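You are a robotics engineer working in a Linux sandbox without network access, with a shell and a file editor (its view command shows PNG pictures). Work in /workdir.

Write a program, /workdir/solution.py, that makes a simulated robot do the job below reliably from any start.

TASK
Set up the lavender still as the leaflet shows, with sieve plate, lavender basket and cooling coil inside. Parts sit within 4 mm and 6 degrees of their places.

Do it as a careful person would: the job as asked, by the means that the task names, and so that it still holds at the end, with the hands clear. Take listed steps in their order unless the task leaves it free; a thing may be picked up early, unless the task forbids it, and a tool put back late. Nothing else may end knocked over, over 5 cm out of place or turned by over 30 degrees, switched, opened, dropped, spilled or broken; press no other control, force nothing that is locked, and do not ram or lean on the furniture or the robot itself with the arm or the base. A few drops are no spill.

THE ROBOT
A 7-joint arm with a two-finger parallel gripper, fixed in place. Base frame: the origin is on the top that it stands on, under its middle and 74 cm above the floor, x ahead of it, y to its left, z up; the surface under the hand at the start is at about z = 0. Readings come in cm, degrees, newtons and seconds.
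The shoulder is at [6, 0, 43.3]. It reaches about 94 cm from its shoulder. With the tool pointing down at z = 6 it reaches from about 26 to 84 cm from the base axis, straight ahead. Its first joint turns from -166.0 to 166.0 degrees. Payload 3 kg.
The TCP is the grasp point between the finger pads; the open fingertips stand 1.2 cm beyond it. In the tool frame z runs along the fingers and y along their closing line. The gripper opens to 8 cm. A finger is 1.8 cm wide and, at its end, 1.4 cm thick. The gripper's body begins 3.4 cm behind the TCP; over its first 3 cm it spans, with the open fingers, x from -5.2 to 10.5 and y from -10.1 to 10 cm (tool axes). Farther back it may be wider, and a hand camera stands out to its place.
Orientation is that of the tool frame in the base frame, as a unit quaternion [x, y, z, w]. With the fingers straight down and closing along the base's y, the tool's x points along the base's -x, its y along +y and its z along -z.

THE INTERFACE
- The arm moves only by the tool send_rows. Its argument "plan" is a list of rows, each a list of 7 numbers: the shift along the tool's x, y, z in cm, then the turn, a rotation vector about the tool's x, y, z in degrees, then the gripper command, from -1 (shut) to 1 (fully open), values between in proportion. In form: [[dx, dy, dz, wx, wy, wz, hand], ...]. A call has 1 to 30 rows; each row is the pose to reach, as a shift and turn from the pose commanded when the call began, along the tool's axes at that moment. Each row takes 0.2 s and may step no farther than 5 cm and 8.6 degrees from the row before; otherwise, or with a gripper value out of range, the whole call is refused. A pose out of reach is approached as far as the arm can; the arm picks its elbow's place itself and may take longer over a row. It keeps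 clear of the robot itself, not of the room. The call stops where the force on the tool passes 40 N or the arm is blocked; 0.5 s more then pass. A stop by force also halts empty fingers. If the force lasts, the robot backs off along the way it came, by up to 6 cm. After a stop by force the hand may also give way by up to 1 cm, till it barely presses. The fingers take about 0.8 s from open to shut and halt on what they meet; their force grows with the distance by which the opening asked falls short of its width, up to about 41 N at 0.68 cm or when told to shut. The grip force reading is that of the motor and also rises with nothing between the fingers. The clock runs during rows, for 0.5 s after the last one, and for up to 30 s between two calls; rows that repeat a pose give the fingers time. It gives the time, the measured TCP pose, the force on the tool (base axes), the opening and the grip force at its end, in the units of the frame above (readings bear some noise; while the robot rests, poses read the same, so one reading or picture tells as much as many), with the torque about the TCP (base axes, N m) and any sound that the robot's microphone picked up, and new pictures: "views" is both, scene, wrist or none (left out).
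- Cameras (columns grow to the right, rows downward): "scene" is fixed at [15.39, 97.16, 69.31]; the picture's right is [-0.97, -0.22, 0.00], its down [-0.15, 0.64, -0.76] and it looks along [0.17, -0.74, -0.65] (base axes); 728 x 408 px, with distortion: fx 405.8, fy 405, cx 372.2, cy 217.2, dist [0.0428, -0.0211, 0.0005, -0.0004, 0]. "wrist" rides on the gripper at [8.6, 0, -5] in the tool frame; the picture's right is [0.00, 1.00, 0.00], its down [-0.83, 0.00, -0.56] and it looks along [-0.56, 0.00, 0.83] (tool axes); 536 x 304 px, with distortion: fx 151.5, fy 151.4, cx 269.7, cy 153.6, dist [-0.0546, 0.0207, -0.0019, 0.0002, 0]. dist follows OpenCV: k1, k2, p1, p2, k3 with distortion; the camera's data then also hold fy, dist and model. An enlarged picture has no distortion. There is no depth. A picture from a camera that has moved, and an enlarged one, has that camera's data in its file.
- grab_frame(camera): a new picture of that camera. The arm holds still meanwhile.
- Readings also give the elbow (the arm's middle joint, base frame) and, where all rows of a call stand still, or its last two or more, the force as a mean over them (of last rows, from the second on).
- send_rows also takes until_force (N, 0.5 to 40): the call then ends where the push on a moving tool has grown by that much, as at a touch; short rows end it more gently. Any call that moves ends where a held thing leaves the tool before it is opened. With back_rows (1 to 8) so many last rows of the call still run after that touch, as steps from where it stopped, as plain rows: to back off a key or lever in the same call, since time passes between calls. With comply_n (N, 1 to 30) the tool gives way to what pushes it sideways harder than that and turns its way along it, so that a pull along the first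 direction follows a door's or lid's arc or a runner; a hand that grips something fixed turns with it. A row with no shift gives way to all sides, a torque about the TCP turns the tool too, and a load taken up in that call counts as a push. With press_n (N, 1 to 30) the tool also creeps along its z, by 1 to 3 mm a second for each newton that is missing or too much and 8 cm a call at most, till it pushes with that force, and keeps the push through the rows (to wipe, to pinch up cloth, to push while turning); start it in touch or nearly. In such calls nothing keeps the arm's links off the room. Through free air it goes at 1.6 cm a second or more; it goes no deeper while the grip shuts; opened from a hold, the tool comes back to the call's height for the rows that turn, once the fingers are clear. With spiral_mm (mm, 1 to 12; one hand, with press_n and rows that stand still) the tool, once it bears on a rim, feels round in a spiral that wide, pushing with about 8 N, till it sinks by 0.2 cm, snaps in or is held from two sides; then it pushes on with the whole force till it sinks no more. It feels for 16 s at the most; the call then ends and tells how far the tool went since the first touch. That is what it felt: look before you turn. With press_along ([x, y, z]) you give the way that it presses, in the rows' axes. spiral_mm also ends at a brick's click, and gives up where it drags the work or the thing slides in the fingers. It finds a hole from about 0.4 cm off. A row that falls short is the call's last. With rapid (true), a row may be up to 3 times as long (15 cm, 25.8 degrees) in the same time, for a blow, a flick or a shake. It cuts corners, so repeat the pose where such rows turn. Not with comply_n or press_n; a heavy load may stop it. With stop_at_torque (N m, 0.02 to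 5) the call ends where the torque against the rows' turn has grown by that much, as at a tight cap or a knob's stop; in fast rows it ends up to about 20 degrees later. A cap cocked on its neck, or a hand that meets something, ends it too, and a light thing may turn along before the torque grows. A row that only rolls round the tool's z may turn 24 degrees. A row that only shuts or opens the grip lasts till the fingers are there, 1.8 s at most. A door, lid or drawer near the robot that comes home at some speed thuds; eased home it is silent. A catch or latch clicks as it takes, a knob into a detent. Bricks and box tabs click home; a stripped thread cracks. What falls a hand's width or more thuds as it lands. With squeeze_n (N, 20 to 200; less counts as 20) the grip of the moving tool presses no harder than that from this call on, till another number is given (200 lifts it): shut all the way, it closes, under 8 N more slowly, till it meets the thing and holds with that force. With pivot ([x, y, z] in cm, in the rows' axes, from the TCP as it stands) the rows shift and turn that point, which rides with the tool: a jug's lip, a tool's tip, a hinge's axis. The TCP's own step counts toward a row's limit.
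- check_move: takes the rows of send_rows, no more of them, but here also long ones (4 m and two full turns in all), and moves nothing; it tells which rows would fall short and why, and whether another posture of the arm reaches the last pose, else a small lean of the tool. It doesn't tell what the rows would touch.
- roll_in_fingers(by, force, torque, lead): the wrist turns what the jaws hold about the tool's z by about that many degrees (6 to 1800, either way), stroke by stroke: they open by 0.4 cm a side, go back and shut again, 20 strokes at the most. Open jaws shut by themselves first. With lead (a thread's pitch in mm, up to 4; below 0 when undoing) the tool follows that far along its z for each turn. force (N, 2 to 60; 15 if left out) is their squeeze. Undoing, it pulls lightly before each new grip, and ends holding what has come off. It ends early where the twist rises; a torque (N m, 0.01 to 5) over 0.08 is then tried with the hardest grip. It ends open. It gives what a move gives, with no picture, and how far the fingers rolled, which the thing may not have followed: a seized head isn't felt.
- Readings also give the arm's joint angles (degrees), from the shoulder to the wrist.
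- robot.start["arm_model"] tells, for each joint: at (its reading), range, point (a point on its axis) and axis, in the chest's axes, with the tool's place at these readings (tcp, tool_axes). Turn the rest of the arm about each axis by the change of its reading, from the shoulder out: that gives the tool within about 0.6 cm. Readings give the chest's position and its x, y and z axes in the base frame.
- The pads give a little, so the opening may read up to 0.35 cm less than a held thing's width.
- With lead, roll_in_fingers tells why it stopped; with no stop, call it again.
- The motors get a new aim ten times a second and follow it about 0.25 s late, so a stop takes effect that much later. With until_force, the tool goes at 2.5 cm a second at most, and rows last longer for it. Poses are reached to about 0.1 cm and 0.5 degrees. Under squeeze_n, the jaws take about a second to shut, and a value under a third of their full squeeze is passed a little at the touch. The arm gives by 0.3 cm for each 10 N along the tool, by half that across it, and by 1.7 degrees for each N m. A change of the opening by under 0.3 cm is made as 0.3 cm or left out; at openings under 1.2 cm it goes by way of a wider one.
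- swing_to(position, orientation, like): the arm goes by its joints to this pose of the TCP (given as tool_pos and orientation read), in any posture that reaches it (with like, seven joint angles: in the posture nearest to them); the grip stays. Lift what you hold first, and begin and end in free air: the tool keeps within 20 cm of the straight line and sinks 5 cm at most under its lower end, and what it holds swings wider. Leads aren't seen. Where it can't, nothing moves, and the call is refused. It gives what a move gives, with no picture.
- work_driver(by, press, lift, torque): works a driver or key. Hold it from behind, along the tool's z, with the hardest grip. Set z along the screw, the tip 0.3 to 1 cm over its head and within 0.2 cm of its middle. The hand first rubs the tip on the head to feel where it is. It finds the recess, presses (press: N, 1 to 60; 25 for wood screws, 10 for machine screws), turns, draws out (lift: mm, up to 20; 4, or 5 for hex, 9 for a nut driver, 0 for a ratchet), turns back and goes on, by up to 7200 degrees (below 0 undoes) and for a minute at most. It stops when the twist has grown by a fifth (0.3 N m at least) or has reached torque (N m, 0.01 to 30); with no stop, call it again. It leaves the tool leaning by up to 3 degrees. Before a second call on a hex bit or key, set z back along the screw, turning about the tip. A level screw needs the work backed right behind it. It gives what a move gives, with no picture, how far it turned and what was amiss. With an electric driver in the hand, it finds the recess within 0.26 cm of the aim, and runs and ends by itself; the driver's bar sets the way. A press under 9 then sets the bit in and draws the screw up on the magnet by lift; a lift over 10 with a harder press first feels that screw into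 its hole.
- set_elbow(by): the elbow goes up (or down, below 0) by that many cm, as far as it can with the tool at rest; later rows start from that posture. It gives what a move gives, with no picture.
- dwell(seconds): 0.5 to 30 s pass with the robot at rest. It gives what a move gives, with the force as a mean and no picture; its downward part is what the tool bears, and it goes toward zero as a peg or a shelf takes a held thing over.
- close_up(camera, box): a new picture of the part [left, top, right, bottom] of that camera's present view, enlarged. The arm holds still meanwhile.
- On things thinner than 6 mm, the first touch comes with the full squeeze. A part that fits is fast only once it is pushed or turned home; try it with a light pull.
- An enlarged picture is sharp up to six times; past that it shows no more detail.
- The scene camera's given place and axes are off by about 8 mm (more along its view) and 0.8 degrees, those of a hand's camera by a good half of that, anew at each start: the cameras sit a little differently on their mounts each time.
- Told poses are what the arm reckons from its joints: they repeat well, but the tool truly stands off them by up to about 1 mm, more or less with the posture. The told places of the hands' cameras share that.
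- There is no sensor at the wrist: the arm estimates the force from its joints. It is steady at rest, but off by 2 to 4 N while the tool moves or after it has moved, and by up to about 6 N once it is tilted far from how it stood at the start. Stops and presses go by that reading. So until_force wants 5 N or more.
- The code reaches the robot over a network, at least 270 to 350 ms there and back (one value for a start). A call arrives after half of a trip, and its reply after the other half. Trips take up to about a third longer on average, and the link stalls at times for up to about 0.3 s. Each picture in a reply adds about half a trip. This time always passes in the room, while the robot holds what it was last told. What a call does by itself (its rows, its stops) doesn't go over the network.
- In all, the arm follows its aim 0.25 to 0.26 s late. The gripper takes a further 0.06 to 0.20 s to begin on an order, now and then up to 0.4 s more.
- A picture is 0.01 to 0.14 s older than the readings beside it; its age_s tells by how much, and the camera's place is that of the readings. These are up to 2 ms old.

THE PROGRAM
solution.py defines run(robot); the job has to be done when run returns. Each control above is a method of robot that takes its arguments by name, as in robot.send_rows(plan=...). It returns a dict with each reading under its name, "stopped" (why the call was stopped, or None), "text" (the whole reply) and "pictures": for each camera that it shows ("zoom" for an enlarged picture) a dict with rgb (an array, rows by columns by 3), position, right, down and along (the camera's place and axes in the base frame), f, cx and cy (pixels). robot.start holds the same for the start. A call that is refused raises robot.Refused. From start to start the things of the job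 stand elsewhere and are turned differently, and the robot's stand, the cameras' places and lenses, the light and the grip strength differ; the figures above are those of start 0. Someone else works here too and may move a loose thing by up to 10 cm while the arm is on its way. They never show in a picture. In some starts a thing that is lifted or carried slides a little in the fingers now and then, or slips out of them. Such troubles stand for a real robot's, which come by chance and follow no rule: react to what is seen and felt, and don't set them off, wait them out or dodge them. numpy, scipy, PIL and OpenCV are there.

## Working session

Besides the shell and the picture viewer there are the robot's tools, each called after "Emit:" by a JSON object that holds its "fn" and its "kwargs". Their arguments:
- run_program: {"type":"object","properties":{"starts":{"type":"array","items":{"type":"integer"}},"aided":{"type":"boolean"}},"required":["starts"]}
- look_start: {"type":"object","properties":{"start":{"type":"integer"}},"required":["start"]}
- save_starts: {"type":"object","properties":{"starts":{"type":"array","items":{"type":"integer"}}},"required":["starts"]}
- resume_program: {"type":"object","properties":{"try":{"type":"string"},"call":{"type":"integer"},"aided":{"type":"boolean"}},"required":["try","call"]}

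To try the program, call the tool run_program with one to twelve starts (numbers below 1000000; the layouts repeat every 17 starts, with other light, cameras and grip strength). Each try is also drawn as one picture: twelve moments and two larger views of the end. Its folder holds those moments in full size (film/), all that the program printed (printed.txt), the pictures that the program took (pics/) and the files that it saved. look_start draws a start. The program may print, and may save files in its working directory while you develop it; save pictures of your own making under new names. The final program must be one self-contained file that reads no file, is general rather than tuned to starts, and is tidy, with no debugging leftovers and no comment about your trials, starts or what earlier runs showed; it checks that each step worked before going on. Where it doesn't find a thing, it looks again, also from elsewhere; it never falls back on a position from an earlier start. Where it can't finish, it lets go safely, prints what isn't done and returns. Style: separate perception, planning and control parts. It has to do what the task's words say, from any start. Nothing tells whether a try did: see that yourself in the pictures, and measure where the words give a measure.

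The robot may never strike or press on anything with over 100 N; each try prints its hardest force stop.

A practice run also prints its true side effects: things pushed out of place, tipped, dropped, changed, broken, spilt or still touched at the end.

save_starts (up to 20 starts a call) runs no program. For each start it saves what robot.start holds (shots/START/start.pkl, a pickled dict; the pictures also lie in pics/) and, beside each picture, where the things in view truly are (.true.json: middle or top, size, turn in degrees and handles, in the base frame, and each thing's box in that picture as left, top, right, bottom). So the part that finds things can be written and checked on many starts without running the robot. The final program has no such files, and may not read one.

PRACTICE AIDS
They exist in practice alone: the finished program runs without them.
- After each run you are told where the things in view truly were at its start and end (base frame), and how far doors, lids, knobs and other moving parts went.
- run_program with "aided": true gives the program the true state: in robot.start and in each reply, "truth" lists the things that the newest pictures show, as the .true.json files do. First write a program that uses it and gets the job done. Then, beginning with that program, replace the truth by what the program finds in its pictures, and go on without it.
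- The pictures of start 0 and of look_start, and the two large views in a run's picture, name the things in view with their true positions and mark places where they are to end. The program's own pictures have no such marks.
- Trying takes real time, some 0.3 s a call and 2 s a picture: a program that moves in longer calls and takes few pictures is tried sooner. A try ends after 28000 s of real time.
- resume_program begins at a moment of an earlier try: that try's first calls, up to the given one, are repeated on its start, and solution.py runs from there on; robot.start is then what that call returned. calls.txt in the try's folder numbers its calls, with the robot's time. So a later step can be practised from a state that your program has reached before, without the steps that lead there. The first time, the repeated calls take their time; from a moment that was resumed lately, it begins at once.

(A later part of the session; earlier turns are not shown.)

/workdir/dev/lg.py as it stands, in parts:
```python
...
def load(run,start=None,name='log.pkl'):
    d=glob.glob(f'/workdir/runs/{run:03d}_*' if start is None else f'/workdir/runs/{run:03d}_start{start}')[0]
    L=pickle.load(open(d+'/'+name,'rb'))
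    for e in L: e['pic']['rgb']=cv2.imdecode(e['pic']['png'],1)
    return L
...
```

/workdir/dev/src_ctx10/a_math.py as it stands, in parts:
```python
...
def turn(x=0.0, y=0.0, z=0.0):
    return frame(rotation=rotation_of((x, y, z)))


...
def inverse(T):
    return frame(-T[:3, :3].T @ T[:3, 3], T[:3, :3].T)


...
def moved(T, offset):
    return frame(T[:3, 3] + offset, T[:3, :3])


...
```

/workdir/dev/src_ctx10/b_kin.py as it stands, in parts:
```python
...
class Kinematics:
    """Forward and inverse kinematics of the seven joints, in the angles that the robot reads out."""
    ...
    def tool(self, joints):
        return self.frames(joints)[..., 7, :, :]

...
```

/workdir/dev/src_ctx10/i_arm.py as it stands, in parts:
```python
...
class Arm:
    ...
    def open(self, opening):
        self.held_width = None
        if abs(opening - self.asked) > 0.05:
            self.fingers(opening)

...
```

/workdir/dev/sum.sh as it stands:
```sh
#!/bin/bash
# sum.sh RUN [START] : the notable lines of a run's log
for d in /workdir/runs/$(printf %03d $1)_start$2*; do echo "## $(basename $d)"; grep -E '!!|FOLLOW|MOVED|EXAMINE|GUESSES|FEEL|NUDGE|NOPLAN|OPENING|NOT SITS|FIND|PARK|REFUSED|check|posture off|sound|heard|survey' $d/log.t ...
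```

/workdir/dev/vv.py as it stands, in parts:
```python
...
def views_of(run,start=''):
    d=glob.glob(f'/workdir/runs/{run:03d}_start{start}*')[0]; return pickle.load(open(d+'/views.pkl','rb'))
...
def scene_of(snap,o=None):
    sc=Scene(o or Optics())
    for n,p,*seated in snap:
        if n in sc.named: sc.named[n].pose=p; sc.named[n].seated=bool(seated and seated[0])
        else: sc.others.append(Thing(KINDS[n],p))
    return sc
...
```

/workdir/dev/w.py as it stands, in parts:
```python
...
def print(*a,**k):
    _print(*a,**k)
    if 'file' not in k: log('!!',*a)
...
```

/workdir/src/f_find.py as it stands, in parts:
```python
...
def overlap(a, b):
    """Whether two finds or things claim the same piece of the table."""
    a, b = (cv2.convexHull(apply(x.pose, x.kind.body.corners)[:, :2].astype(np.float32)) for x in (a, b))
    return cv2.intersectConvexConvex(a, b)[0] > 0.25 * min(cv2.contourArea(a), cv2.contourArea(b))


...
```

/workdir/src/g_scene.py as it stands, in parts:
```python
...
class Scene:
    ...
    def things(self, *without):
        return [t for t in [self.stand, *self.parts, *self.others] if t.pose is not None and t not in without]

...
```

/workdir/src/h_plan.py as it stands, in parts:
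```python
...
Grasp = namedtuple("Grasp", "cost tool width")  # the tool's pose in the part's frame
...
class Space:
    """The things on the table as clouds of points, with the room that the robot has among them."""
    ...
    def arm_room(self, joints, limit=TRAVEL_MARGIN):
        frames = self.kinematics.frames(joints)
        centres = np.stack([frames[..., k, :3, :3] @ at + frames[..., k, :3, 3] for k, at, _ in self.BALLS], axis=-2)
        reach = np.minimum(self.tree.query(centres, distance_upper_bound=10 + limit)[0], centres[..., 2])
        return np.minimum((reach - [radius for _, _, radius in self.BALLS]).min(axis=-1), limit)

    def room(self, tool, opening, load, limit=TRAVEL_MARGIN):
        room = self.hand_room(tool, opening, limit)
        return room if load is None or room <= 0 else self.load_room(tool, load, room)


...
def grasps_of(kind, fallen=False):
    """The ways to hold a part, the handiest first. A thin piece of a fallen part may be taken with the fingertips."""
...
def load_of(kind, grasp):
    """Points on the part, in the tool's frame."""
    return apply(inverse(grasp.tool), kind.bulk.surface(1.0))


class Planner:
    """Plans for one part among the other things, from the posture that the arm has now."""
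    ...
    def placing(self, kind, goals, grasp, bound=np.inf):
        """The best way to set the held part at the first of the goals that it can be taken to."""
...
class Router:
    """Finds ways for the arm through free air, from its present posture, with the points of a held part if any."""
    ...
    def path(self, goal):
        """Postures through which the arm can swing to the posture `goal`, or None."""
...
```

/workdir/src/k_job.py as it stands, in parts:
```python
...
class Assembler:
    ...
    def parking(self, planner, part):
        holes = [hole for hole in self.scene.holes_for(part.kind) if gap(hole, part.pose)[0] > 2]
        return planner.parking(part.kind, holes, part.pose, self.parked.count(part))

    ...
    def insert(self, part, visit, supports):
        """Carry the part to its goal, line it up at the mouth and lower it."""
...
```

Emit:
{"fn": "run_program", "kwargs": {"starts": [136,138,139,143,145,150], "aided": true}}

```text
start 136: the program ran to its end; ended at 1399 s after 770 calls; force stops 1, the hardest at 40 N; side effects: none; picture: runs/032_start136/film.png
truly, at the start (base frame, cm): still stand middle [27.9, 8.0, 6.7], turned -90.0 degrees; spirit burner middle [-1.6, 23.7, 2.3], turned -3.0 degrees; large ring middle [20.7, 41.6, 0.5], turned -174.0 degrees; boiler middle [42.7, 33.8, 3.9], turned -86.0 degrees; sieve plate middle [5.4, 42.4, 1.2], turned -5.0 degrees; short column middle [44.2, 43.8, 3.8], turned -85.0 degrees; lavender basket middle [35.8, 50.3, 3.6], turned 66.0 degrees; onion dome middle [14.1, 60.2, 3.5], turned 1.0 degrees; blue flask middle [33.5, -42.3, 2.6], turned 170.0 degrees; funnel middle [42.6, 2.4, 1.8], turned -73.0 degrees; small ring middle [22.7, -19.1, 0.5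], turned -57.0 degrees; cooling coil middle [51.7, -10.7, 2.3], turned 77.0 degrees; swan neck middle [42.0, -22.0, 5.7], turned -90.0 degrees; thermometer middle [47.5, -24.9, 1.4], turned -130.0 degrees; leaflet middle [59.8, 43.6, 13.3], turned -91.0 degrees
truly, at the end (base frame, cm): still stand middle [27.9, 8.0, 6.7], turned -90.0 degrees; spirit burner middle [28.0, 15.0, 4.5], turned 163.0 degrees; large ring middle [27.6, 14.4, 8.5], turned 150.0 degrees; boiler middle [28.0, 15.0, 12.0], turned 114.0 degrees; short column middle [27.9, 15.0, 18.6], turned -114.0 degrees; onion dome middle [27.9, 15.0, 24.8], turned -49.0 degrees; blue flask middle [27.9, -1.0, 4.8], turned -80.0 degrees; funnel middle [27.9, -1.0, 7.8], turned -15.0 degrees; small ring middle [28.6, -1.0, 12.5], turned -90.0 degrees; tall cooler middle [28.0, -1.0, 17.1], turned -37.0 degrees; cooling coil middle [28.0, -1.0, 17.5], turned -132.0 degrees; swan neck middle [27.9, 7.0, 28.2], turned -90.0 degrees; thermometer middle [27.9, 15.0, 33.1], turned -94.0 degrees
spirit burner: it has left the fingers
spirit burner: it had to be put down tilted, and may have settled otherwise
spirit burner: it had to be put down tilted, and may have settled otherwise
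funnel: it has left the fingers
small ring: it has left the fingers
cooling coil: it had to be put down tilted, and may have settled otherwise
cooling coil: it is not clearly seen in its seat
thermometer: it is not clearly seen in its seat
The still is set up.

start 138: the program ran to its end; ended at 1065 s after 604 calls; force stops 0; side effects: none; picture: runs/032_start138/film.png
truly, at the start (base frame, cm): still stand middle [26.4, 23.7, 6.7], turned -92.0 degrees; spirit burner middle [2.9, 28.0, 2.3], turned 158.0 degrees; large ring middle [30.8, 52.9, 0.5], turned 106.0 degrees; boiler middle [50.2, 20.5, 3.9], turned -116.0 degrees; sieve plate middle [17.7, 63.4, 1.2], turned -79.0 degrees; short column middle [35.5, 65.7, 3.8], turned -37.0 degrees; lavender basket middle [43.2, 40.6, 3.6], turned 58.0 degrees; onion dome middle [6.1, 63.5, 3.5], turned -104.0 degrees; funnel middle [29.8, -18.2, 1.4], turned 114.0 degrees; small ring middle [19.9, -2.7, 0.5], turned -90.0 degrees; tall cooler middle [33.0, -28.8, 5.0], turned 170.0 degrees; cooling coil middle [44.7, 5.8, 2.3], turned -47.0 degrees; swan neck middle [42.0, -12.0, 5.7], turned -90.0 degrees; oil phial middle [66.5, 18.0, 4.0], turned -84.0 degrees; oil phial middle [67.5, 12.5, 4.0], turned -104.0 degrees; oil phial middle [64.5, 6.0, 4.0], turned -70.0 degrees
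truly, at the end (base frame, cm): still stand middle [26.4, 23.7, 6.7], turned -92.0 degrees; large ring middle [26.3, 30.1, 8.5], turned 148.0 degrees; boiler middle [26.7, 30.7, 12.0], turned -88.0 degrees; short column middle [26.6, 30.7, 18.6], turned -50.0 degrees; onion dome middle [26.6, 30.7, 24.8], turned -132.0 degrees; blue flask middle [26.1, 14.8, 4.8], turned -9.0 degrees; small ring middle [26.7, 14.7, 12.5], turned -92.0 degrees; tall cooler middle [26.1, 14.8, 17.1], turned -102.0 degrees; cooling coil middle [26.1, 14.8, 17.5], turned -111.0 degrees; swan neck middle [26.3, 22.7, 28.2], turned -92.0 degrees; thermometer middle [26.6, 30.7, 33.1], turned -90.0 degrees
funnel: it had to be put down tilted, and may have settled otherwise
cooling coil: it had to be put down tilted, and may have settled otherwise
cooling coil: it is not clearly seen in its seat
The still is set up.

start 139: the program ran to its end; ended at 999 s after 552 calls; force stops 0; side effects: none; picture: runs/032_start139/film.png
truly, at the start (base frame, cm): still stand middle [28.3, 15.7, 6.7], turned -74.0 degrees; spirit burner middle [6.7, 29.9, 2.3], turned -72.0 degrees; large ring middle [21.3, 48.8, 0.5], turned 120.0 degrees; boiler middle [39.0, 42.6, 3.9], turned -109.0 degrees; sieve plate middle [37.6, 55.5, 1.2], turned -162.0 degrees; short column middle [19.5, 61.9, 3.8], turned 73.0 degrees; lavender basket middle [34.3, 67.8, 3.6], turned 2.0 degrees; onion dome middle [0.6, 46.2, 3.5], turned -17.0 degrees; funnel middle [49.2, 7.9, 1.8], turned -97.0 degrees; small ring middle [27.6, -12.5, 0.5], turned -99.0 degrees; tall cooler middle [14.9, -28.2, 5.0], turned 164.0 degrees; cooling coil middle [52.1, -8.4, 2.4], turned 119.0 degrees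; swan neck middle [46.4, -16.3, 5.7], turned -77.0 degrees; thermometer middle [55.0, 3.6, 1.4], turned -10.0 degrees
truly, at the end (base frame, cm): still stand middle [28.3, 15.7, 6.7], turned -74.0 degrees; spirit burner middle [26.4, 22.4, 4.5], turned -126.0 degrees; large ring middle [26.2, 21.7, 8.5], turned 166.0 degrees; boiler middle [26.2, 22.4, 12.0], turned 77.0 degrees; short column middle [26.2, 22.3, 18.6], turned 50.0 degrees; onion dome middle [26.2, 22.4, 24.8], turned -60.0 degrees; blue flask middle [30.8, 7.0, 4.8], turned -139.0 degrees; funnel middle [30.8, 7.0, 7.8], turned 20.0 degrees; small ring middle [31.5, 7.2, 12.5], turned -74.0 degrees; tall cooler middle [30.8, 7.1, 17.1], turned -110.0 degrees; cooling coil middle [30.8, 7.1, 17.5], turned -89.0 degrees; swan neck middle [28.5, 14.7, 28.2], turned -74.0 degrees; thermometer middle [26.2, 22.4, 33.1], turned -74.0 degrees
small ring: it has moved in the fingers, or its seat has
cooling coil: it had to be pushed to where the hand has room
cooling coil: it has left the fingers
cooling coil: it is not clearly seen in its seat
The still is set up.

start 143: the program ran to its end; ended at 1053 s after 612 calls; force stops 1, the hardest at 46 N; side effects: none; picture: runs/032_start143/film.png
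truly, at the start (base frame, cm): still stand middle [28.9, -14.6, 6.7], turned -134.0 degrees; spirit burner middle [64.3, 8.6, 2.3], turned -145.0 degrees; large ring middle [46.8, 4.4, 0.5], turned -138.0 degrees; boiler middle [58.1, -3.1, 3.9], turned -137.0 degrees; sieve plate middle [31.9, 18.9, 1.2], turned 172.0 degrees; short column middle [57.6, 14.3, 3.8], turned 116.0 degrees; lavender basket middle [26.6, 6.7, 3.6], turned 35.0 degrees; onion dome middle [45.5, 30.3, 3.5], turned 149.0 degrees; funnel middle [33.7, -39.5, 1.8], turned -178.0 degrees; small ring middle [7.1, -31.0, 0.5], turned -170.0 degrees; cooling coil middle [41.1, -37.0, 2.2], turned 129.0 degrees; swan neck middle [17.3, -50.5, 5.7], turned -121.0 degrees; leaflet middle [72.2, -13.5, 13.3], turned -133.0 degrees
truly, at the end (base frame, cm): still stand middle [28.9, -14.6, 6.7], turned -134.0 degrees; spirit burner middle [33.6, -9.6, 4.5], turned 160.0 degrees; large ring middle [33.1, -9.8, 8.5], turned 106.0 degrees; boiler middle [33.8, -9.7, 12.0], turned 58.0 degrees; short column middle [33.8, -9.7, 18.6], turned 61.0 degrees; onion dome middle [33.9, -9.7, 24.8], turned 54.0 degrees; blue flask middle [22.6, -21.1, 4.8], turned 91.0 degrees; funnel middle [22.6, -21.1, 7.8], turned 177.0 degrees; small ring middle [21.9, -21.2, 12.5], turned 106.0 degrees; tall cooler middle [22.6, -21.0, 17.1], turned -27.0 degrees; cooling coil middle [22.7, -21.0, 17.5], turned -88.0 degrees; swan neck middle [28.3, -15.3, 28.2], turned -135.0 degrees; thermometer middle [33.9, -9.6, 33.1], turned -136.0 degrees
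funnel: it is not clearly seen in its seat
funnel: it has slid in the fingers
funnel: it had to be put down tilted, and may have settled otherwise
cooling coil: it is not clearly seen in its seat
The still is set up.

start 145: the program ran to its end; ended at 733 s after 325 calls; force stops 0; side effects: none; picture: runs/032_start145/film.png
truly, at the start (base frame, cm): still stand middle [27.1, -12.3, 6.7], turned -137.0 degrees; spirit burner middle [19.0, 13.2, 2.3], turned 165.0 degrees; large ring middle [46.2, 4.8, 0.5], turned -135.0 degrees; boiler middle [56.1, -3.5, 3.9], turned -135.0 degrees; sieve plate middle [25.5, 24.8, 1.2], turned -143.0 degrees; short column middle [54.1, 32.2, 3.8], turned -87.0 degrees; lavender basket middle [37.3, 11.4, 3.6], turned 141.0 degrees; onion dome middle [68.8, 6.0, 3.5], turned 127.0 degrees; blue flask middle [-6.2, -48.1, 2.6], turned 40.0 degrees; funnel middle [22.2, -46.9, 1.8], turned 119.0 degrees; small ring middle [1.1, -26.3, 0.5], turned -135.0 degrees; tall cooler middle [-11.0, -33.0, 5.0], turned -168.0 degrees; cooling coil middle [35.9, -32.6, 2.3], turned -112.0 degrees; swan neck middle [14.2, -45.3, 5.7], turned -135.0 degrees; thermometer middle [-3.2, -53.3, 1.4], turned 139.0 degrees; leaflet middle [72.7, -12.8, 13.3], turned -135.0 degrees
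truly, at the end (base frame, cm): still stand middle [22.8, -8.2, 6.7], turned -136.0 degrees; spirit burner middle [27.9, -3.3, 4.5], turned 130.0 degrees; large ring middle [28.1, -2.7, 8.5], turned -16.0 degrees; boiler middle [27.8, -3.3, 12.0], turned 169.0 degrees; short column middle [27.8, -3.4, 18.6], turned -133.0 degrees; onion dome middle [27.9, -3.4, 24.8], turned 151.0 degrees; blue flask middle [39.7, -18.6, 2.6], turned 103.0 degrees; funnel middle [22.2, -46.9, 1.8], turned 119.0 degrees; tall cooler middle [-11.0, -33.0, 5.0], turned -168.0 degrees; cooling coil middle [35.9, -32.6, 2.3], turned -112.0 degrees; swan neck middle [14.2, -45.3, 5.7], turned -135.0 degrees; thermometer middle [-3.2, -53.3, 1.4], turned 139.0 degrees; oil phial middle [52.7, -41.4, 4.0], turned -129.0 degrees; oil phial middle [49.5, -46.0, 4.0], turned -149.0 degrees; oil phial middle [42.8, -48.4, 4.0], turned -115.0 degrees; leaflet middle [72.7, -12.8, 13.3], turned -135.0 degrees
spirit burner: it has moved in the fingers, or its seat has
blue flask: there is no free way for the arm
blue flask: there is no free way for the arm
blue flask: there is no free way for the arm
blue flask: there is no free way for the arm
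blue flask: there is no free way for the arm
blue flask: there is no free way for the arm
blue flask: there is no free way for the arm
blue flask: there is no free way for the arm
blue flask: there is no free way for the arm
blue flask: there is no free way for the arm
blue flask: there is no free way for the arm
blue flask: there is no free way for the arm
blue flask: there is no free way for the arm
blue flask: there is no free way for the arm
blue flask: there is no free way for the arm
blue flask: there is no free way for the arm
blue flask: there is no free way for the arm
Stopped: the blue flask could not be seated.
Not in place: blue flask, funnel, small ring, tall cooler, cooling coil, swan neck, thermometer.

start 150: the program ran to its end; ended at 523 s after 355 calls; force stops 3, the hardest at 47 N; side effects: none; picture: runs/032_start150/film.png
truly, at the start (base frame, cm): still stand middle [27.2, 19.2, 6.7], turned -93.0 degrees; spirit burner middle [20.7, 52.3, 2.3], turned 121.0 degrees; large ring middle [3.9, 26.0, 0.5], turned 86.0 degrees; boiler middle [39.4, 49.7, 3.9], turned -80.0 degrees; sieve plate middle [-2.4, 41.1, 1.2], turned 114.0 degrees; short column middle [29.8, 66.5, 3.8], turned 57.0 degrees; lavender basket middle [9.0, 63.6, 3.6], turned 84.0 degrees; onion dome middle [43.9, 65.6, 3.5], turned 92.0 degrees; blue flask middle [23.5, -30.7, 2.6], turned -144.0 degrees; funnel middle [48.2, 13.9, 1.8], turned 35.0 degrees; small ring middle [24.3, -6.8, 0.5], turned -112.0 degrees; tall cooler middle [51.4, 1.2, 5.0], turned 25.0 degrees; cooling coil middle [42.7, 4.9, 2.3], turned 34.0 degrees; swan neck middle [42.0, -12.0, 5.7], turned -90.0 degrees; thermometer middle [31.9, -26.6, 1.4], turned 164.0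 degrees; oil phial middle [66.5, 18.0, 4.0], turned -84.0 degrees
truly, at the end (base frame, cm): still stand middle [27.2, 19.2, 6.7], turned -93.0 degrees; spirit burner middle [27.6, 26.2, 4.5], turned 121.0 degrees; large ring middle [27.3, 26.8, 8.5], turned 27.0 degrees; boiler middle [27.6, 26.3, 12.0], turned -84.0 degrees; short column middle [29.8, 66.5, 3.8], turned 57.0 degrees; lavender basket middle [9.0, 63.6, 3.6], turned 84.0 degrees; onion dome middle [43.9, 65.6, 3.5], turned 92.0 degrees; tall cooler middle [22.1, 49.6, 5.0], turned -112.0 degrees; leaflet middle [60.1, 58.3, 13.3], turned -90.0 degrees
spirit burner: it has left the fingers
short column: it is not where it was
short column: the hand's way is blocked
short column: the hand's way is blocked
short column: the hand's way is blocked
short column: the hand's way is blocked
short column: the hand's way is blocked
short column: it has moved in the fingers, or its seat has
short column: the hand's way is blocked
short column: the hand's way is blocked
short column: the hand's way is blocked
short column: the hand's way is blocked
short column: the hand's way is blocked
short column: the hand's way is blocked
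short column: the hand's way is blocked
short column: the hand's way is blocked
short column: the hand's way is blocked
short column: the hand's way is blocked
short column: the hand's way is blocked
short column: the hand's way is blocked
Stopped: the short column could not be seated.
Not in place: short column, lavender basket, onion dome, blue flask, funnel, small ring, tall cooler, cooling coil, swan neck, thermometer.
```

```bash
cd /workdir; sed -n 1,45p runs/032_start145/log.txt | cut -c1-190; echo ...; grep -n "===== blue" runs/032_start145/log.txt; sed -n '/===== blue/,$p' runs/032_start145/log.txt | head -40 | cut -c1-190
```

```text
  41  184s survey mount [-0.3   0.02  0.98] [ 0.09 -0.03 -0.48] missing []
  41  184s      stand [ 27.23 -12.35   6.7 ] err[ 4.43 -4.25  0.  ] tilt 0.0/0 yaw-0.3
  41  184s      spirit burner [19.14 13.25  2.25] err[ 0.14  0.05 -0.05] tilt 0.0/0
  41  184s      large ring [46.03  6.01  0.5 ] err[-0.17  1.21  0.  ] tilt 0.0/0 yaw-0.1
  41  184s      boiler [56.34 -3.45  3.9 ] err[ 0.24  0.05 -0.  ] tilt 0.0/0
  41  184s      sieve plate [25.63 24.84  1.2 ] err[0.13 0.04 0.  ] tilt 0.0/0
  41  184s      short column [54.25 32.31  3.75] err[ 0.15  0.11 -0.05] tilt 0.0/0
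  41  184s      lavender basket [37.42 11.53  3.55] err[ 0.12  0.13 -0.05] tilt 0.0/0
  41  184s      onion dome [69.04  6.04  3.5 ] err[0.24 0.04 0.  ] tilt 0.0/0
  41  184s      blue flask [ -6.09 -48.24   2.6 ] err[ 0.11 -0.14  0.  ] tilt 0.0/0
  41  184s      funnel [ 22.42 -46.96   1.8 ] err[ 0.22 -0.06 -0.  ] tilt 0.0/0
  41  184s      small ring [  0.96 -25.25   0.5 ] err[-0.14  1.05 -0.  ] tilt 0.0/0 yaw-0.1
  41  184s      tall cooler [-10.95 -33.11   5.  ] err[ 0.05 -0.11  0.  ] tilt 0.0/0
  41  184s      cooling coil [ 36.05 -32.6    2.28] err[ 0.15  0.   -0.02] tilt 85.6/86
  41  184s      swan neck [ 14.36 -45.31   5.65] err[ 0.16 -0.01 -0.05] tilt 0.0/0 yaw0.1
  41  184s      thermometer [ -3.09 -53.5    1.4 ] err[ 0.11 -0.2   0.  ] tilt 0.0/0 yaw-139.0
  41  184s      parts board [ 11.84 -42.85   2.9 ] err[ 0.14 -0.05  0.  ] tilt 0.0/0 yaw0.1
  41  184s      leaflet [ 71.58 -11.24  13.24] err[-1.12  1.56 -0.06] tilt 0.0/0 yaw0.0
  41  184s      wall [ 51.38 -47.78  34.92] -
  41  184s      oil phial [ 49.75 -46.     4.  ] err[-2.95 -4.6   0.  ] tilt 0.0/0
  41  184s      oil phial [ 52.88 -41.41   4.  ] err[ 0.18 -0.01  0.  ] tilt 0.0/0
  41  184s      oil phial [ 43.   -48.47   4.  ] err[-9.7  -7.07  0.  ] tilt 0.0/0
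  41  184s      lavender plant [ 11.92 -76.82   5.15] err[-15.08 -13.82 -10.75] tilt 0.0/0
  41  184s      lavender plant [ 26.73 -63.32   5.15] err[ -0.27  -0.32 -10.75] tilt 0.0/0
  41  184s ===== spirit burner
  41  189s  plan spirit burner c11.8(5.1 2.9) grasp [0.   0.   2.19] w 5.0 tilts 22 22 open 7.0 6.2 depth 0.0 0.7 5s
  45  200s     refit spirit burner s0.73 err[ 0.09 -0.13 -0.05] tilt 0.0/0
  48  206s     refit spirit burner s0.50 err[-0.   -0.11 -0.05] tilt 0.0/0
  55  217s   held [25, 62, 61, 60] shift [-0.15 -0.12  0.29] [-0.  0.  0.] err[ 0.21 -0.14  0.22] tilt 0.1/0 toseat [-12.08  21.58   1.88] 0.1 w4.90 F [ 1.9  0.1 -2.1]
  55  217s  insert spirit burner c3.1 [32.29 -7.52  2.2 ] tilt 22 [ -27.   12.    8.  163.   19.   26. -171.]
  59  226s     support stand 7 err[ 4.43 -4.25  0.  ] tilt 0.0/0 yaw-0.3
  59  226s   held [45, 59, 60, 58, 7] shift [-0.18 -0.02  0.32] [-0.  0.  0.] err[ 0.14 -0.07  0.22] tilt 0.1/0 toseat [ 0.15 -0.15  8.38] 0.1 w4.90 F [ 1.6 -0.3 -0.3]
  60  228s   GUESSES stand 14.0 [('0.47', [23.0, -8.0, 7.0])] 1s
  60  228s   MOVED stand from [ 27.23 -12.35   6.7 ] to [23.01 -8.27  6.7 ]
  60  228s   FOLLOW stand True [23.01 -8.27  6.7 ] err[ 0.21 -0.17  0.  ] tilt 0.0/0 yaw-0.3 1s
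  60  228s !! spirit burner: it has moved in the fingers, or its seat has
  61  230s   held [60, 59, 60, 60] shift [-0.18 -0.02  0.32] [-0.  0.  0.] err[ 0.14 -0.07  0.22] tilt 0.1/0 toseat [ 4.38 -4.25  8.37] 0.1 w4.90 F [ 1.6 -0.3 -0.3]
  61  231s  insert spirit burner c5.1 [28.06 -3.43  2.2 ] tilt 22 [ -10.    8.    0.  166.   21.   27. -174.]
  63  235s     support stand 53 err[ 0.14 -0.14  0.  ] tilt 0.0/0 yaw-0.2
  63  235s   held [62, 63, 63, 60, 53] shift [-0.18 -0.02  0.32] [-0.  0.  0.] err[ 0.15 -0.09  0.19] tilt 0.1/0 toseat [ 3.17 -0.49  9.44] 0.1 w4.90 F [ 0.   2.5 -3.7]
  69  245s     support stand 28 err[ 0.18 -0.19  0.  ] tilt 0.0/0 yaw-0.3
  69  245s   held [53, 56, 56, 58, 28] shift [-0.18 -0.02  0.32] [-0.  0.  0.] err[ 0.2  -0.14  0.23] tilt 0.4/1 toseat [-0.04  0.02  1.38] 0.4 w4.90 F [0.5 0.6 0.3]
  70  249s   stop send_rows stopped in row 10: touch;  [2.2, 0.3, 2.3] [27.84, -3.24, 4.36]
  71  250s   held [55, 53, 53, 54] shift [-0.18 -0.02  0.32] [-0.  0.  0.] err[ 0.15 -0.13  0.15] tilt 0.1/0 toseat [0.01 0.03 0.2 ] 0.1 w4.90 F [2.2 0.3 2.3]
  75  257s   left stayed/came [50, 6] open 6.20
...
137: 262  646s ===== blue flask
 262  646s ===== blue flask
 262  653s  plan blue flask c1.6(0.7 0.8) grasp [0.  0.  4.6] w 2.3 tilts 0 0 open 4.3 3.5 depth 0.0 0.0 7s
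 268  662s     refit blue flask s0.61 err[ 0.12 -0.21  0.  ] tilt 0.0/0
 271  665s     refit blue flask s0.55 err[ 0.13 -0.39  0.  ] tilt 0.0/0
 277  672s   held [37, 59, 60, 60] shift [-0.34 -0.13  0.2 ] [ 0. -0.  0.] err[ 0.13 -0.12  0.26] tilt 0.3/0 toseat [-22.21 -33.73   0.46] 0.2 w2.30 F [2.  0.1 0.4]
 277  672s  PARK blue flask c0.5 [ 39.88 -18.6    0.  ] tilt 0 [-24.  31.   1. 150.  25.  -1. -14.]
 282  682s   held [28, 60, 60, 60] shift [-0.22 -0.12  0.22] [ 0. -0. -0.] err[0.13 0.04 0.18] tilt 0.2/0  w2.30 F [ 1.5 -0.6  0.1]
 286  687s   held [46, 62, 62, 62] shift [-0.27 -0.09  0.18] [ 0. -0.  0.] err[0.19 0.02 0.22] tilt 0.1/0  w2.30 F [ 3.1 -0.3  0.6]
 287  689s   stop send_rows stopped in row 5: touch; t [2.2, 0.5, 3.3] [40.05, -18.82, 4.61]
 288  690s   held [59, 60, 59, 59] shift [-0.27 -0.09  0.18] [ 0. -0.  0.] err[0.17 0.01 0.19] tilt 0.1/0 toseat [23.44 -4.19 -2.01] 0.1 w2.30 F [2.2 0.5 3.3]
 292  695s   left stayed/came [58, 11] open 3.50
 292  733s  plan blue flask c0.5(0.2 0.2) grasp [0.  0.  4.6] w 2.3 tilts 0 0 open 4.3 3.5 depth 0.0 0.0 39s
 296  750s     refit blue flask s0.61 err[0.2  0.01 0.19] tilt 0.1/0
 299  753s     refit blue flask s0.63 err[0.16 0.03 0.19] tilt 0.1/0
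 305  760s   held [32, 56, 56, 57] shift [ 0.04 -0.04  0.09] [-0. -0. -0.] err[ 0.22 -0.02  0.2 ] tilt 0.3/0 toseat [23.49 -4.12  0.6 ] 0.3 w2.18 F [1.8 1.5 0.2]
 305  760s  PARK blue flask c0.2 [53.99 -0.94  0.  ] tilt 0 [  2.  35.  -2. 136.   6.   9. -15.]
 305  772s !! blue flask: there is no free way for the arm
 306  782s   held [56, 55, 55, 56] shift [ 0.04 -0.04  0.09] [-0. -0. -0.] err[ 0.22 -0.02  0.2 ] tilt 0.3/0 toseat [23.49 -4.12  0.6 ] 0.3 w2.18 F [1.8 1.5 0.2]
 306  782s  PARK blue flask c0.3 [53.99 -0.94  0.  ] tilt 0 [  4.  35.  -3. 135.  11.   9.   2.]
 306  790s !! blue flask: there is no free way for the arm
 307  801s   held [54, 55, 57, 56] shift [ 0.04 -0.04  0.09] [-0. -0. -0.] err[ 0.22 -0.02  0.2 ] tilt 0.3/0 toseat [23.49 -4.12  0.6 ] 0.3 w2.18 F [1.8 1.5 0.2]
 307  801s  PARK blue flask c0.3 [53.99 -0.94  0.  ] tilt 0 [ -3.  35.   1. 136.  -4.   9. -27.]
 307  809s !! blue flask: there is no free way for the arm
 308  819s   held [55, 55, 55, 56] shift [ 0.04 -0.04  0.09] [-0. -0.  0.] err[ 0.22 -0.02  0.2 ] tilt 0.3/0 toseat [23.49 -4.12  0.6 ] 0.3 w2.18 F [1.8 1.5 0.2]
 308  819s  PARK blue flask c0.4 [53.99 -0.94  0.  ] tilt 0 [  4.  35.  -3. 135.  11.   9.  22.]
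 308  828s !! blue flask: there is no free way for the arm
 309  839s   held [54, 57, 57, 56] shift [ 0.04 -0.04  0.09] [-0. -0.  0.] err[ 0.22 -0.02  0.2 ] tilt 0.3/0 toseat [23.49 -4.12  0.6 ] 0.3 w2.18 F [1.8 1.5 0.2]
 309  839s  PARK blue flask c0.3 [53.99 -0.94  0.  ] tilt 0 [ -3.  35.   1. 136.  -4.   9. -47.]
 309  851s !! blue flask: there is no free way for the arm
 310  861s   held [55, 55, 57, 55] shift [ 0.04 -0.04  0.09] [-0. -0.  0.] err[ 0.22 -0.02  0.2 ] tilt 0.3/0 toseat [23.49 -4.12  0.6 ] 0.3 w2.18 F [1.8 1.5 0.2]
 310  861s  PARK blue flask c0.4 [53.99 -0.94  0.  ] tilt 0 [  4.  35.  -3. 135.  11.   9.  42.]
 310  870s !! blue flask: there is no free way for the arm
 311  880s   held [54, 55, 56, 56] shift [ 0.04 -0.04  0.09] [-0. -0.  0.] err[ 0.22 -0.02  0.2 ] tilt 0.3/1 toseat [23.49 -4.12  0.6 ] 0.3 w2.18 F [1.8 1.5 0.2]
 311  880s  PARK blue flask c0.4 [53.99 -0.94  0.  ] tilt 0 [ -3.  35.   1. 136.  -4.   9. -67.]
 311  888s !! blue flask: there is no free way for the arm
 312  898s   held [54, 56, 55, 57] shift [ 0.04 -0.04  0.09] [-0. -0.  0.] err[ 0.22 -0.02  0.2 ] tilt 0.3/1 toseat [23.49 -4.12  0.6 ] 0.3 w2.18 F [1.8 1.5 0.2]
 312  898s  PARK blue flask c0.5 [53.99 -0.94  0.  ] tilt 0 [  4.  35.  -3. 135.  11.   9.  62.]
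 312  913s !! blue flask: there is no free way for the arm
 313  923s   held [54, 55, 55, 56] shift [ 0.04 -0.04  0.09] [-0. -0.  0.] err[ 0.22 -0.02  0.2 ] tilt 0.3/1 toseat [23.49 -4.12  0.6 ] 0.3 w2.18 F [1.8 1.5 0.2]
 313  923s  PARK blue flask c0.5 [53.99 -0.94  0.  ] tilt 0 [ -3.  35.   1. 136.  -4.   9. -87.]
```

```bash
cd /workdir && sed -n 1,24p runs/032_start150/log.txt | cut -c1-150; dev/sum.sh 32 150 | head -24; sed -n '/===== short/,$p' runs/032_start150/log.txt | head -40 | cut -c1-190
```

```text
  38  199s   posture off [-6.53  0.06  6.53 -0.    0.37 -0.01 -0.4 ]
  43  206s   posture off [ 6.93  0.04 -7.05  0.22 -0.4  -0.4   0.4 ]
  44  211s survey mount [ 0.03  0.02 -1.39] [-0.44  0.59 -0.02] missing []
  44  211s      stand [27.22 19.12  6.7 ] err[ 0.02 -0.08 -0.  ] tilt 0.0/0 yaw0.4
  44  211s      spirit burner [20.73 52.17  2.25] err[ 0.03 -0.13 -0.05] tilt 0.0/0
  44  211s      large ring [ 4.94 26.49  0.5 ] err[ 1.04  0.49 -0.  ] tilt 0.0/0 yaw-0.3
  44  211s      boiler [39.52 49.6   3.9 ] err[ 0.12 -0.1  -0.  ] tilt 0.0/0
  44  211s      sieve plate [-2.3 41.   1.2] err[ 0.1 -0.1  0. ] tilt 0.0/0
  44  211s      short column [51.41  1.15  3.75] err[ 21.61 -65.35  -0.05] tilt 0.0/0
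  44  211s      lavender basket [ 9.06 63.42  3.55] err[ 0.06 -0.18 -0.05] tilt 0.0/0
  44  211s      onion dome [43.98 65.47  3.5 ] err[ 0.08 -0.13 -0.  ] tilt 0.0/0
  44  211s      blue flask [ 23.6  -30.72   2.6 ] err[ 0.1  -0.02 -0.  ] tilt 0.0/0
  44  211s      funnel [48.09 13.86  1.8 ] err[-0.11 -0.04 -0.  ] tilt 0.0/0
  44  211s      small ring [23.64 -5.93  0.5 ] err[-0.66  0.87 -0.  ] tilt 0.0/0 yaw-0.0
  44  211s      tall cooler [51.39  1.13  5.  ] err[-0.01 -0.07 -0.  ] tilt 0.0/0
  44  211s      cooling coil [42.75  4.84  2.2 ] err[ 0.05 -0.06 -0.1 ] tilt 87.2/86
  44  211s      swan neck [ 41.99 -12.01   5.65] err[-0.01 -0.01 -0.05] tilt 0.0/0 yaw-0.1
  44  211s      thermometer [ 31.93 -26.6    1.4 ] err[ 0.03 -0.   -0.  ] tilt 0.0/0 yaw-164.0
  44  211s      parts board [ 38.54 -12.08   2.9 ] err[ 0.04 -0.08 -0.  ] tilt 0.0/0 yaw0.2
  44  211s      leaflet [58.1  58.25 13.24] -
  44  211s      wall [69.81 18.03 34.91] -
  44  211s      oil phial [66.44 17.92  4.  ] err[-0.06 -0.08  0.  ] tilt 0.0/0
  44  211s      oil phial [67.45 12.52  4.  ] err[ 0.95 -5.48  0.  ] tilt 0.0/0
  44  211s      oil phial [64.5  6.   4. ] err[ -2. -12.  -0.] tilt 0.0/0
## 032_start150
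  38  199s   posture off [-6.53  0.06  6.53 -0.    0.37 -0.01 -0.4 ]
  43  206s   posture off [ 6.93  0.04 -7.05  0.22 -0.4  -0.4   0.4 ]
  44  211s survey mount [ 0.03  0.02 -1.39] [-0.44  0.59 -0.02] missing []
  59  237s !! spirit burner: it has left the fingers
  59  237s  FIND spirit burner
  67  251s   EXAMINE spirit burner True 3 views best 41 [23.35 50.08  2.25] err[ 0.15 -0.02 -0.05] tilt 0.0/0 2s
 189  454s   GUESSES short column 14.0 [('0.08', [42.0, -3.0, 6.0])] 0s
 189  454s   FOLLOW short column False [51.41  1.15  3.75] err[ 21.61 -65.35  -0.05] tilt 0.0/0 0s
 189  454s !! short column: it is not where it was
 189  454s  FIND short column
 198  475s   EXAMINE short column True 3 views best 24 [51.57  1.31  3.41] err[ 21.77 -65.2   -0.39] tilt 1.3/0 11s
 220  514s !! short column: the hand's way is blocked
 226  523s !! short column: the hand's way is blocked
 232  533s !! short column: the hand's way is blocked
 240  544s !! short column: the hand's way is blocked
 248  555s !! short column: the hand's way is blocked
 252  561s !! short column: it has moved in the fingers, or its seat has
 258  568s !! short column: the hand's way is blocked
 264  575s !! short column: the hand's way is blocked
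 272  585s !! short column: the hand's way is blocked
 278  593s !! short column: the hand's way is blocked
 285  600s !! short column: the hand's way is blocked
 293  609s !! short column: the hand's way is blocked
 184  447s ===== short column
 184  448s  plan short column c3.7(2.3 1.4) grasp [0.  0.  6.9] w 5.7 tilts 0 0 open 7.7 6.9 depth 0.0 1.1 1s
 189  454s     refit short column s0.30 err[ 21.61 -65.35  -0.05] tilt 0.0/0
 189  454s   GUESSES short column 14.0 [('0.08', [42.0, -3.0, 6.0])] 0s
 189  454s   FOLLOW short column False [51.41  1.15  3.75] err[ 21.61 -65.35  -0.05] tilt 0.0/0 0s
 189  454s !! short column: it is not where it was
 189  454s  FIND short column
 198  475s   EXAMINE short column True 3 views best 24 [51.57  1.31  3.41] err[ 21.77 -65.2   -0.39] tilt 1.3/0 11s
 198  477s  plan short column c5.7(3.3 1.6) grasp [0.   0.   7.15] w 5.7 tilts 1 0 open 7.7 6.9 depth 0.0 1.1 2s
 202  488s     refit short column s0.33 err[ 21.75 -65.25  -0.39] tilt 1.3/0
 212  503s   held [13, 38, 37, 34, 19] shift [-0.06  0.1   0.46] [-0. -0.  0.] err[ 21.77 -65.2   13.51] tilt 1.0/0 toseat [ 23.91 -24.96  -1.27] 1.0 w5.79 F [-0.6 -3.  -5.7]
 212  503s  insert short column c1.7 [27.62 26.21 14.82] tilt 0 [ 48. -15.   3. 167.   1.  28. -87.]
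 216  509s     support boiler 53 err[ 0.11 -0.14  0.  ] tilt 0.0/0
 216  509s   held [32, 39, 39, 41, 53] shift [-0.18  0.04  0.65] [-0. -0. -0.] err[ -2.18 -40.44  18.56] tilt 0.0/0 toseat [-0.09 -0.11  3.79] 0.0 w5.79 F [ 0.7 -2.4 -2.9]
 220  514s   stop send_rows stopped in row 4: touch; t [0.9, -2.6, -1.9] [27.52, 26.31, 23.46]
 220  514s !! short column: the hand's way is blocked
 222  517s   held [38, 39, 39, 39, 25] shift [-0.18  0.04  0.65] [-0. -0. -0.] err[ -2.12 -40.38  18.36] tilt 0.1/0 toseat [-0.03 -0.05  3.59] 0.1 w5.79 F [-0.4 -3.4 -4.8]
 222  517s  insert short column c1.3 [27.71 26.17 14.82] tilt 0 [ 49. -14.   2. 167.   1.  27. -67.]
 224  521s     support boiler 54 err[ 0.08 -0.14  0.  ] tilt 0.0/0
 224  521s   held [34, 38, 38, 38, 25] shift [-0.18  0.04  0.65] [-0. -0. -0.] err[ -2.1  -40.33  18.34] tilt 0.1/0 toseat [0.02 0.01 3.57] 0.1 w5.79 F [ 2.3 -2.9 -3.9]
 226  523s   stop send_rows stopped in row 4: touch; t [0.5, -2.4, -3.0] [27.58, 26.27, 23.39]
 226  523s !! short column: the hand's way is blocked
 228  527s   held [34, 37, 37, 36, 27] shift [-0.18  0.04  0.65] [-0. -0. -0.] err[ -2.13 -40.32  18.38] tilt 0.2/0 toseat [-0.01  0.02  3.61] 0.2 w5.76 F [-0.5 -3.1 -6.8]
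 228  527s  insert short column c1.3 [27.68 26.16 14.82] tilt 0 [ 48. -14.   3. 167.   2.  27. -48.]
 230  530s     support boiler 50 err[ 0.09 -0.13  0.  ] tilt 0.0/0
 230  530s   held [37, 35, 34, 34, 29] shift [-0.18  0.04  0.65] [-0. -0. -0.] err[ -2.11 -40.33  18.34] tilt 0.2/0 toseat [-0.   -0.01  3.57] 0.2 w5.76 F [ 0.6 -2.8 -4.4]
 232  533s   stop send_rows stopped in row 4: touch; t [2.6, -1.3, -3.5] [27.64, 26.36, 23.4]
 232  533s !! short column: the hand's way is blocked
 234  536s   held [36, 35, 33, 33, 29] shift [-0.18  0.04  0.65] [-0. -0. -0.] err[ -2.15 -40.31  18.39] tilt 0.2/0 toseat [-0.04  0.01  3.62] 0.2 w5.76 F [ 0.2 -2.4 -3.9]
 234  536s  insert short column c1.2 [27.69 26.17 14.82] tilt 0 [ 45. -14.   6. 167.   3.  27. -29.]
 236  539s     support boiler 50 err[ 0.04 -0.14  0.  ] tilt 0.0/0
 236  539s   held [39, 39, 36, 35, 32] shift [-0.18  0.04  0.65] [-0. -0. -0.] err[ -2.11 -40.34  18.41] tilt 0.1/0 toseat [ 0.05 -0.    3.64] 0.1 w5.76 F [ 0.7 -3.  -4.1]
 240  544s   stop send_rows stopped in row 4: touch; t [1.1, -1.7, -4.1] [27.63, 26.31, 23.38]
 240  544s !! short column: the hand's way is blocked
 242  547s   held [31, 37, 36, 36, 29] shift [-0.18  0.09  0.76] [-0. -0.  0.] err[ -2.12 -40.34  18.49] tilt 0.1/0 toseat [ 0.04 -0.    3.72] 0.1 w5.76 F [ 0.8 -1.1 -5.6]
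 242  547s  insert short column c1.2 [27.64 26.16 14.82] tilt 0 [ 44. -14.   8. 167.   4.  27.  -9.]
 244  550s     support boiler 53 err[ 0.02 -0.09  0.  ] tilt 0.0/0
 244  550s   held [32, 30, 34, 34, 31] shift [-0.18  0.09  0.76] [-0. -0.  0.] err[ -2.14 -40.34  18.4 ] tilt 0.1/0 toseat [ 0.04 -0.05  3.63] 0.1 w5.76 F [ 1.6 -1.3 -5.1]
 248  555s   stop send_rows stopped in row 4: touch; t [0.5, -2.2, -2.4] [27.7, 26.44, 23.35]
 248  555s !! short column: the hand's way is blocked
```

```bash
cd /workdir/dev && export OMP_NUM_THREADS=1 && cat sv.py p1.py | head -70; cat > /tmp/r.py <<'E'
import sys; sys.path.insert(0,'/workdir/dev')
from vv import *
V=views_of(32,'145'); e=[e for e in V if e['n']==305][0]
S=pickle.load(open('/workdir/runs/032_start145/state_blue_flask.pkl','rb')); K=Kinematics(S['start'])
sc=scene_of(e['after']); part=sc.named['blue flask']; sp=Space(K,sc.things(part))
g=Grasp(0,inverse(part.pose)@e['tool'],2.3); load=load_of(part.kind,g)
R=Router(sp,e['joints'],e['opening'],load); print('here',R.room_here,e['tool'][:3,3],R.tool[:3,3])
goal=np.array([2.,35,-2,136,6,9,-15]); T=K.tool(goal); print(T[:3,3],sp.room(T,2.2,load),sp.arm_room(goal),sp.arm_room(e['joints']))
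P=Planner(K,sc.things(part),S['table'],e['joints']); g0=grasps_of(part.kind)[0]
v=P.placing(part.kind,P.parking(part.kind,[],part.pose,1),g0); T=K.tool(v.joints); print(v.route,T[:3,3],sp.room(T,2.2,load),sp.room(T,2.2,load_of(part.kind,g0)))
print(g.tool[:3,3],g0.tool[:3,3])
E
python3 /tmp/r.py
python3 - <<'E'
from vv import *
S=pickle.load(open('/workdir/runs/032_start150/state_spirit_burner.pkl','rb')); sc=scene_of(S['things'])
a,b=sc.named['short column'],sc.named['tall cooler']; print(overlap(a,b),overlap(b,a))
bad=0
for k in range(2000):
    a.pose=moved(b.pose,np.random.normal(size=3)*.05)@turn(z=np.random.normal()*.01); bad+=not overlap(a,b)
print('misses',bad)
E
grep -h "FOLLOW.*True" ../runs/02[1-9]*/log.txt ../runs/03*/log.txt | grep -v thermo | awk '{print $4,$5}' | sort | uniq -c; ls -d ../runs/02[1-9]* ../runs/03[12]* | wc -l
```

```text
from vv import *
import resource
V=views_of(int(sys.argv[1]),sys.argv[2]); o=Optics(); sc=Scene(o)
views=[view_of(e,o) for e in V if e['n']<34 and abs(e['f']/V[0]['f']-1)<.01]; V=None
print(len(views),resource.getrusage(0).ru_maxrss//1024,'MB'); t=time.time()
o.balance(views); sc.survey(views)
print('%.0fs'%(time.time()-t),resource.getrusage(0).ru_maxrss//1024,'MB',[t.name for t in sc.missing()],len(sc.others),np.sum([t.middle for t in sc.things()],axis=0))
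from vv import *
START=pickle.load(open('/workdir/shots/0/start.pkl','rb'))
def world(s):
    sc=scene_of(pickle.load(open(f'/workdir/dev/w{s}.pkl','rb'))['things'])
    if s==1: sc.named['funnel'].pose=shift(18,-78.8)
    sc.mark_table()
    return sc
def tilt_of(T): return angle_between(T[:3,2],-UP)
if __name__=='__main__':
  K=Kinematics(START); D={}
  for s in map(int,sys.argv[1:]):
    sc=world(s); q=np.array(START['joint angles'],float); out=[]; T0=time.time()
    for part in sc.parts:
      for attempt in range(4):
        t0=time.time(); k=part.kind; g=sc.seat_of(part); depth=sc.depth_of(part); P=Planner(K,sc.things(part),sc.table,q); tag=''
        plan=P.transfer(k,part.pose,depth,[Goal(g,k.depth)])
        if plan is None or not attempt and P.regrasp_pays(k,plan,[Goal(g,k.depth)]):
            other=P.transfer(k,part.pose,depth,P.parking(k,[h for h in sc.holes_for(k) if gap(h,part.pose)[0]>2],part.middle))
            if other: tag='PARK '; plan=other
        t1=time.time()
        if plan is None:
            push=P.nudge(k,part.pose); out.append(k.name+' NOPLAN %.0f+%.0fs %s'%(t1-t0,time.time()-t1,push and (push.tool[:3,3],push.way,tilt_of(push.tool))))
            if push: part.pose=push.outcome; continue
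            part.pose=g; break
        D.setdefault(k.name,[]).append('%.1f/%.0f'%(plan.grasp.tool[2,3],angle_between(plan.grasp.tool[:3,2],-UP)))
        a=Router(Space(K,sc.things()),q,plan.pick.opening,None).path(plan.pick.joints)
        low=K.nearest(moved(plan.pick.pose@plan.grasp.tool,plan.pick.route.loaded),plan.pick.joints)
        b=Router(Space(K,sc.things(part)),low,plan.grasp.width,load_of(k,plan.grasp)).path(plan.place.joints)
        q=K.nearest(moved(plan.place.pose@plan.grasp.tool,plan.place.route.empty),plan.place.joints); part.pose=plan.place.pose
        if tag or not a or not b or plan.pick.cost+plan.place.cost>9 or time.time()-t0>12: out.append('%s%s c%.0f(%.0f %.0f) t%.0f,%.0f p%s%s %.0f+%.0fs'%(tag,k.name.split()[-1][:6],plan.cost,plan.pick.cost,plan.place.cost,tilt_of(plan.pick.pose@plan.grasp.tool),tilt_of(plan.place.pose@plan.grasp.tool),len(a) if a else 'NONE',len(b) if b else 'NONE',t1-t0,time.time()-t1))
        if not tag: break
    print(s,'%.0fs'%(time.time()-T0),' | '.join(out),flush=True)
  if 0:
    for n,v in D.items(): print(n,' '.join(v))
here 2.0 [ 39.85 -18.54   7.32] [ 39.8  -18.53   7.28]
[53.82 -0.99  7.12] 2.0 2.0 0.6937233918935632
Route(mouth=array([0. , 0. , 2.5]), loaded=array([0. , 0. , 2.5]), empty=array([0. , 0. , 5.5])) [53.99 -0.94  7.1 ] 2.0 2.0
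[-0.04 -0.04  4.51] [0.  0.  4.6]
True True
misses 694
      2 boiler True
      2 funnel True
      3 large ring
      2 lavender basket
      1 oil phial
      2 onion dome
      2 short column
      1 sieve plate
     15 spirit burner
      1 stand True
49
```

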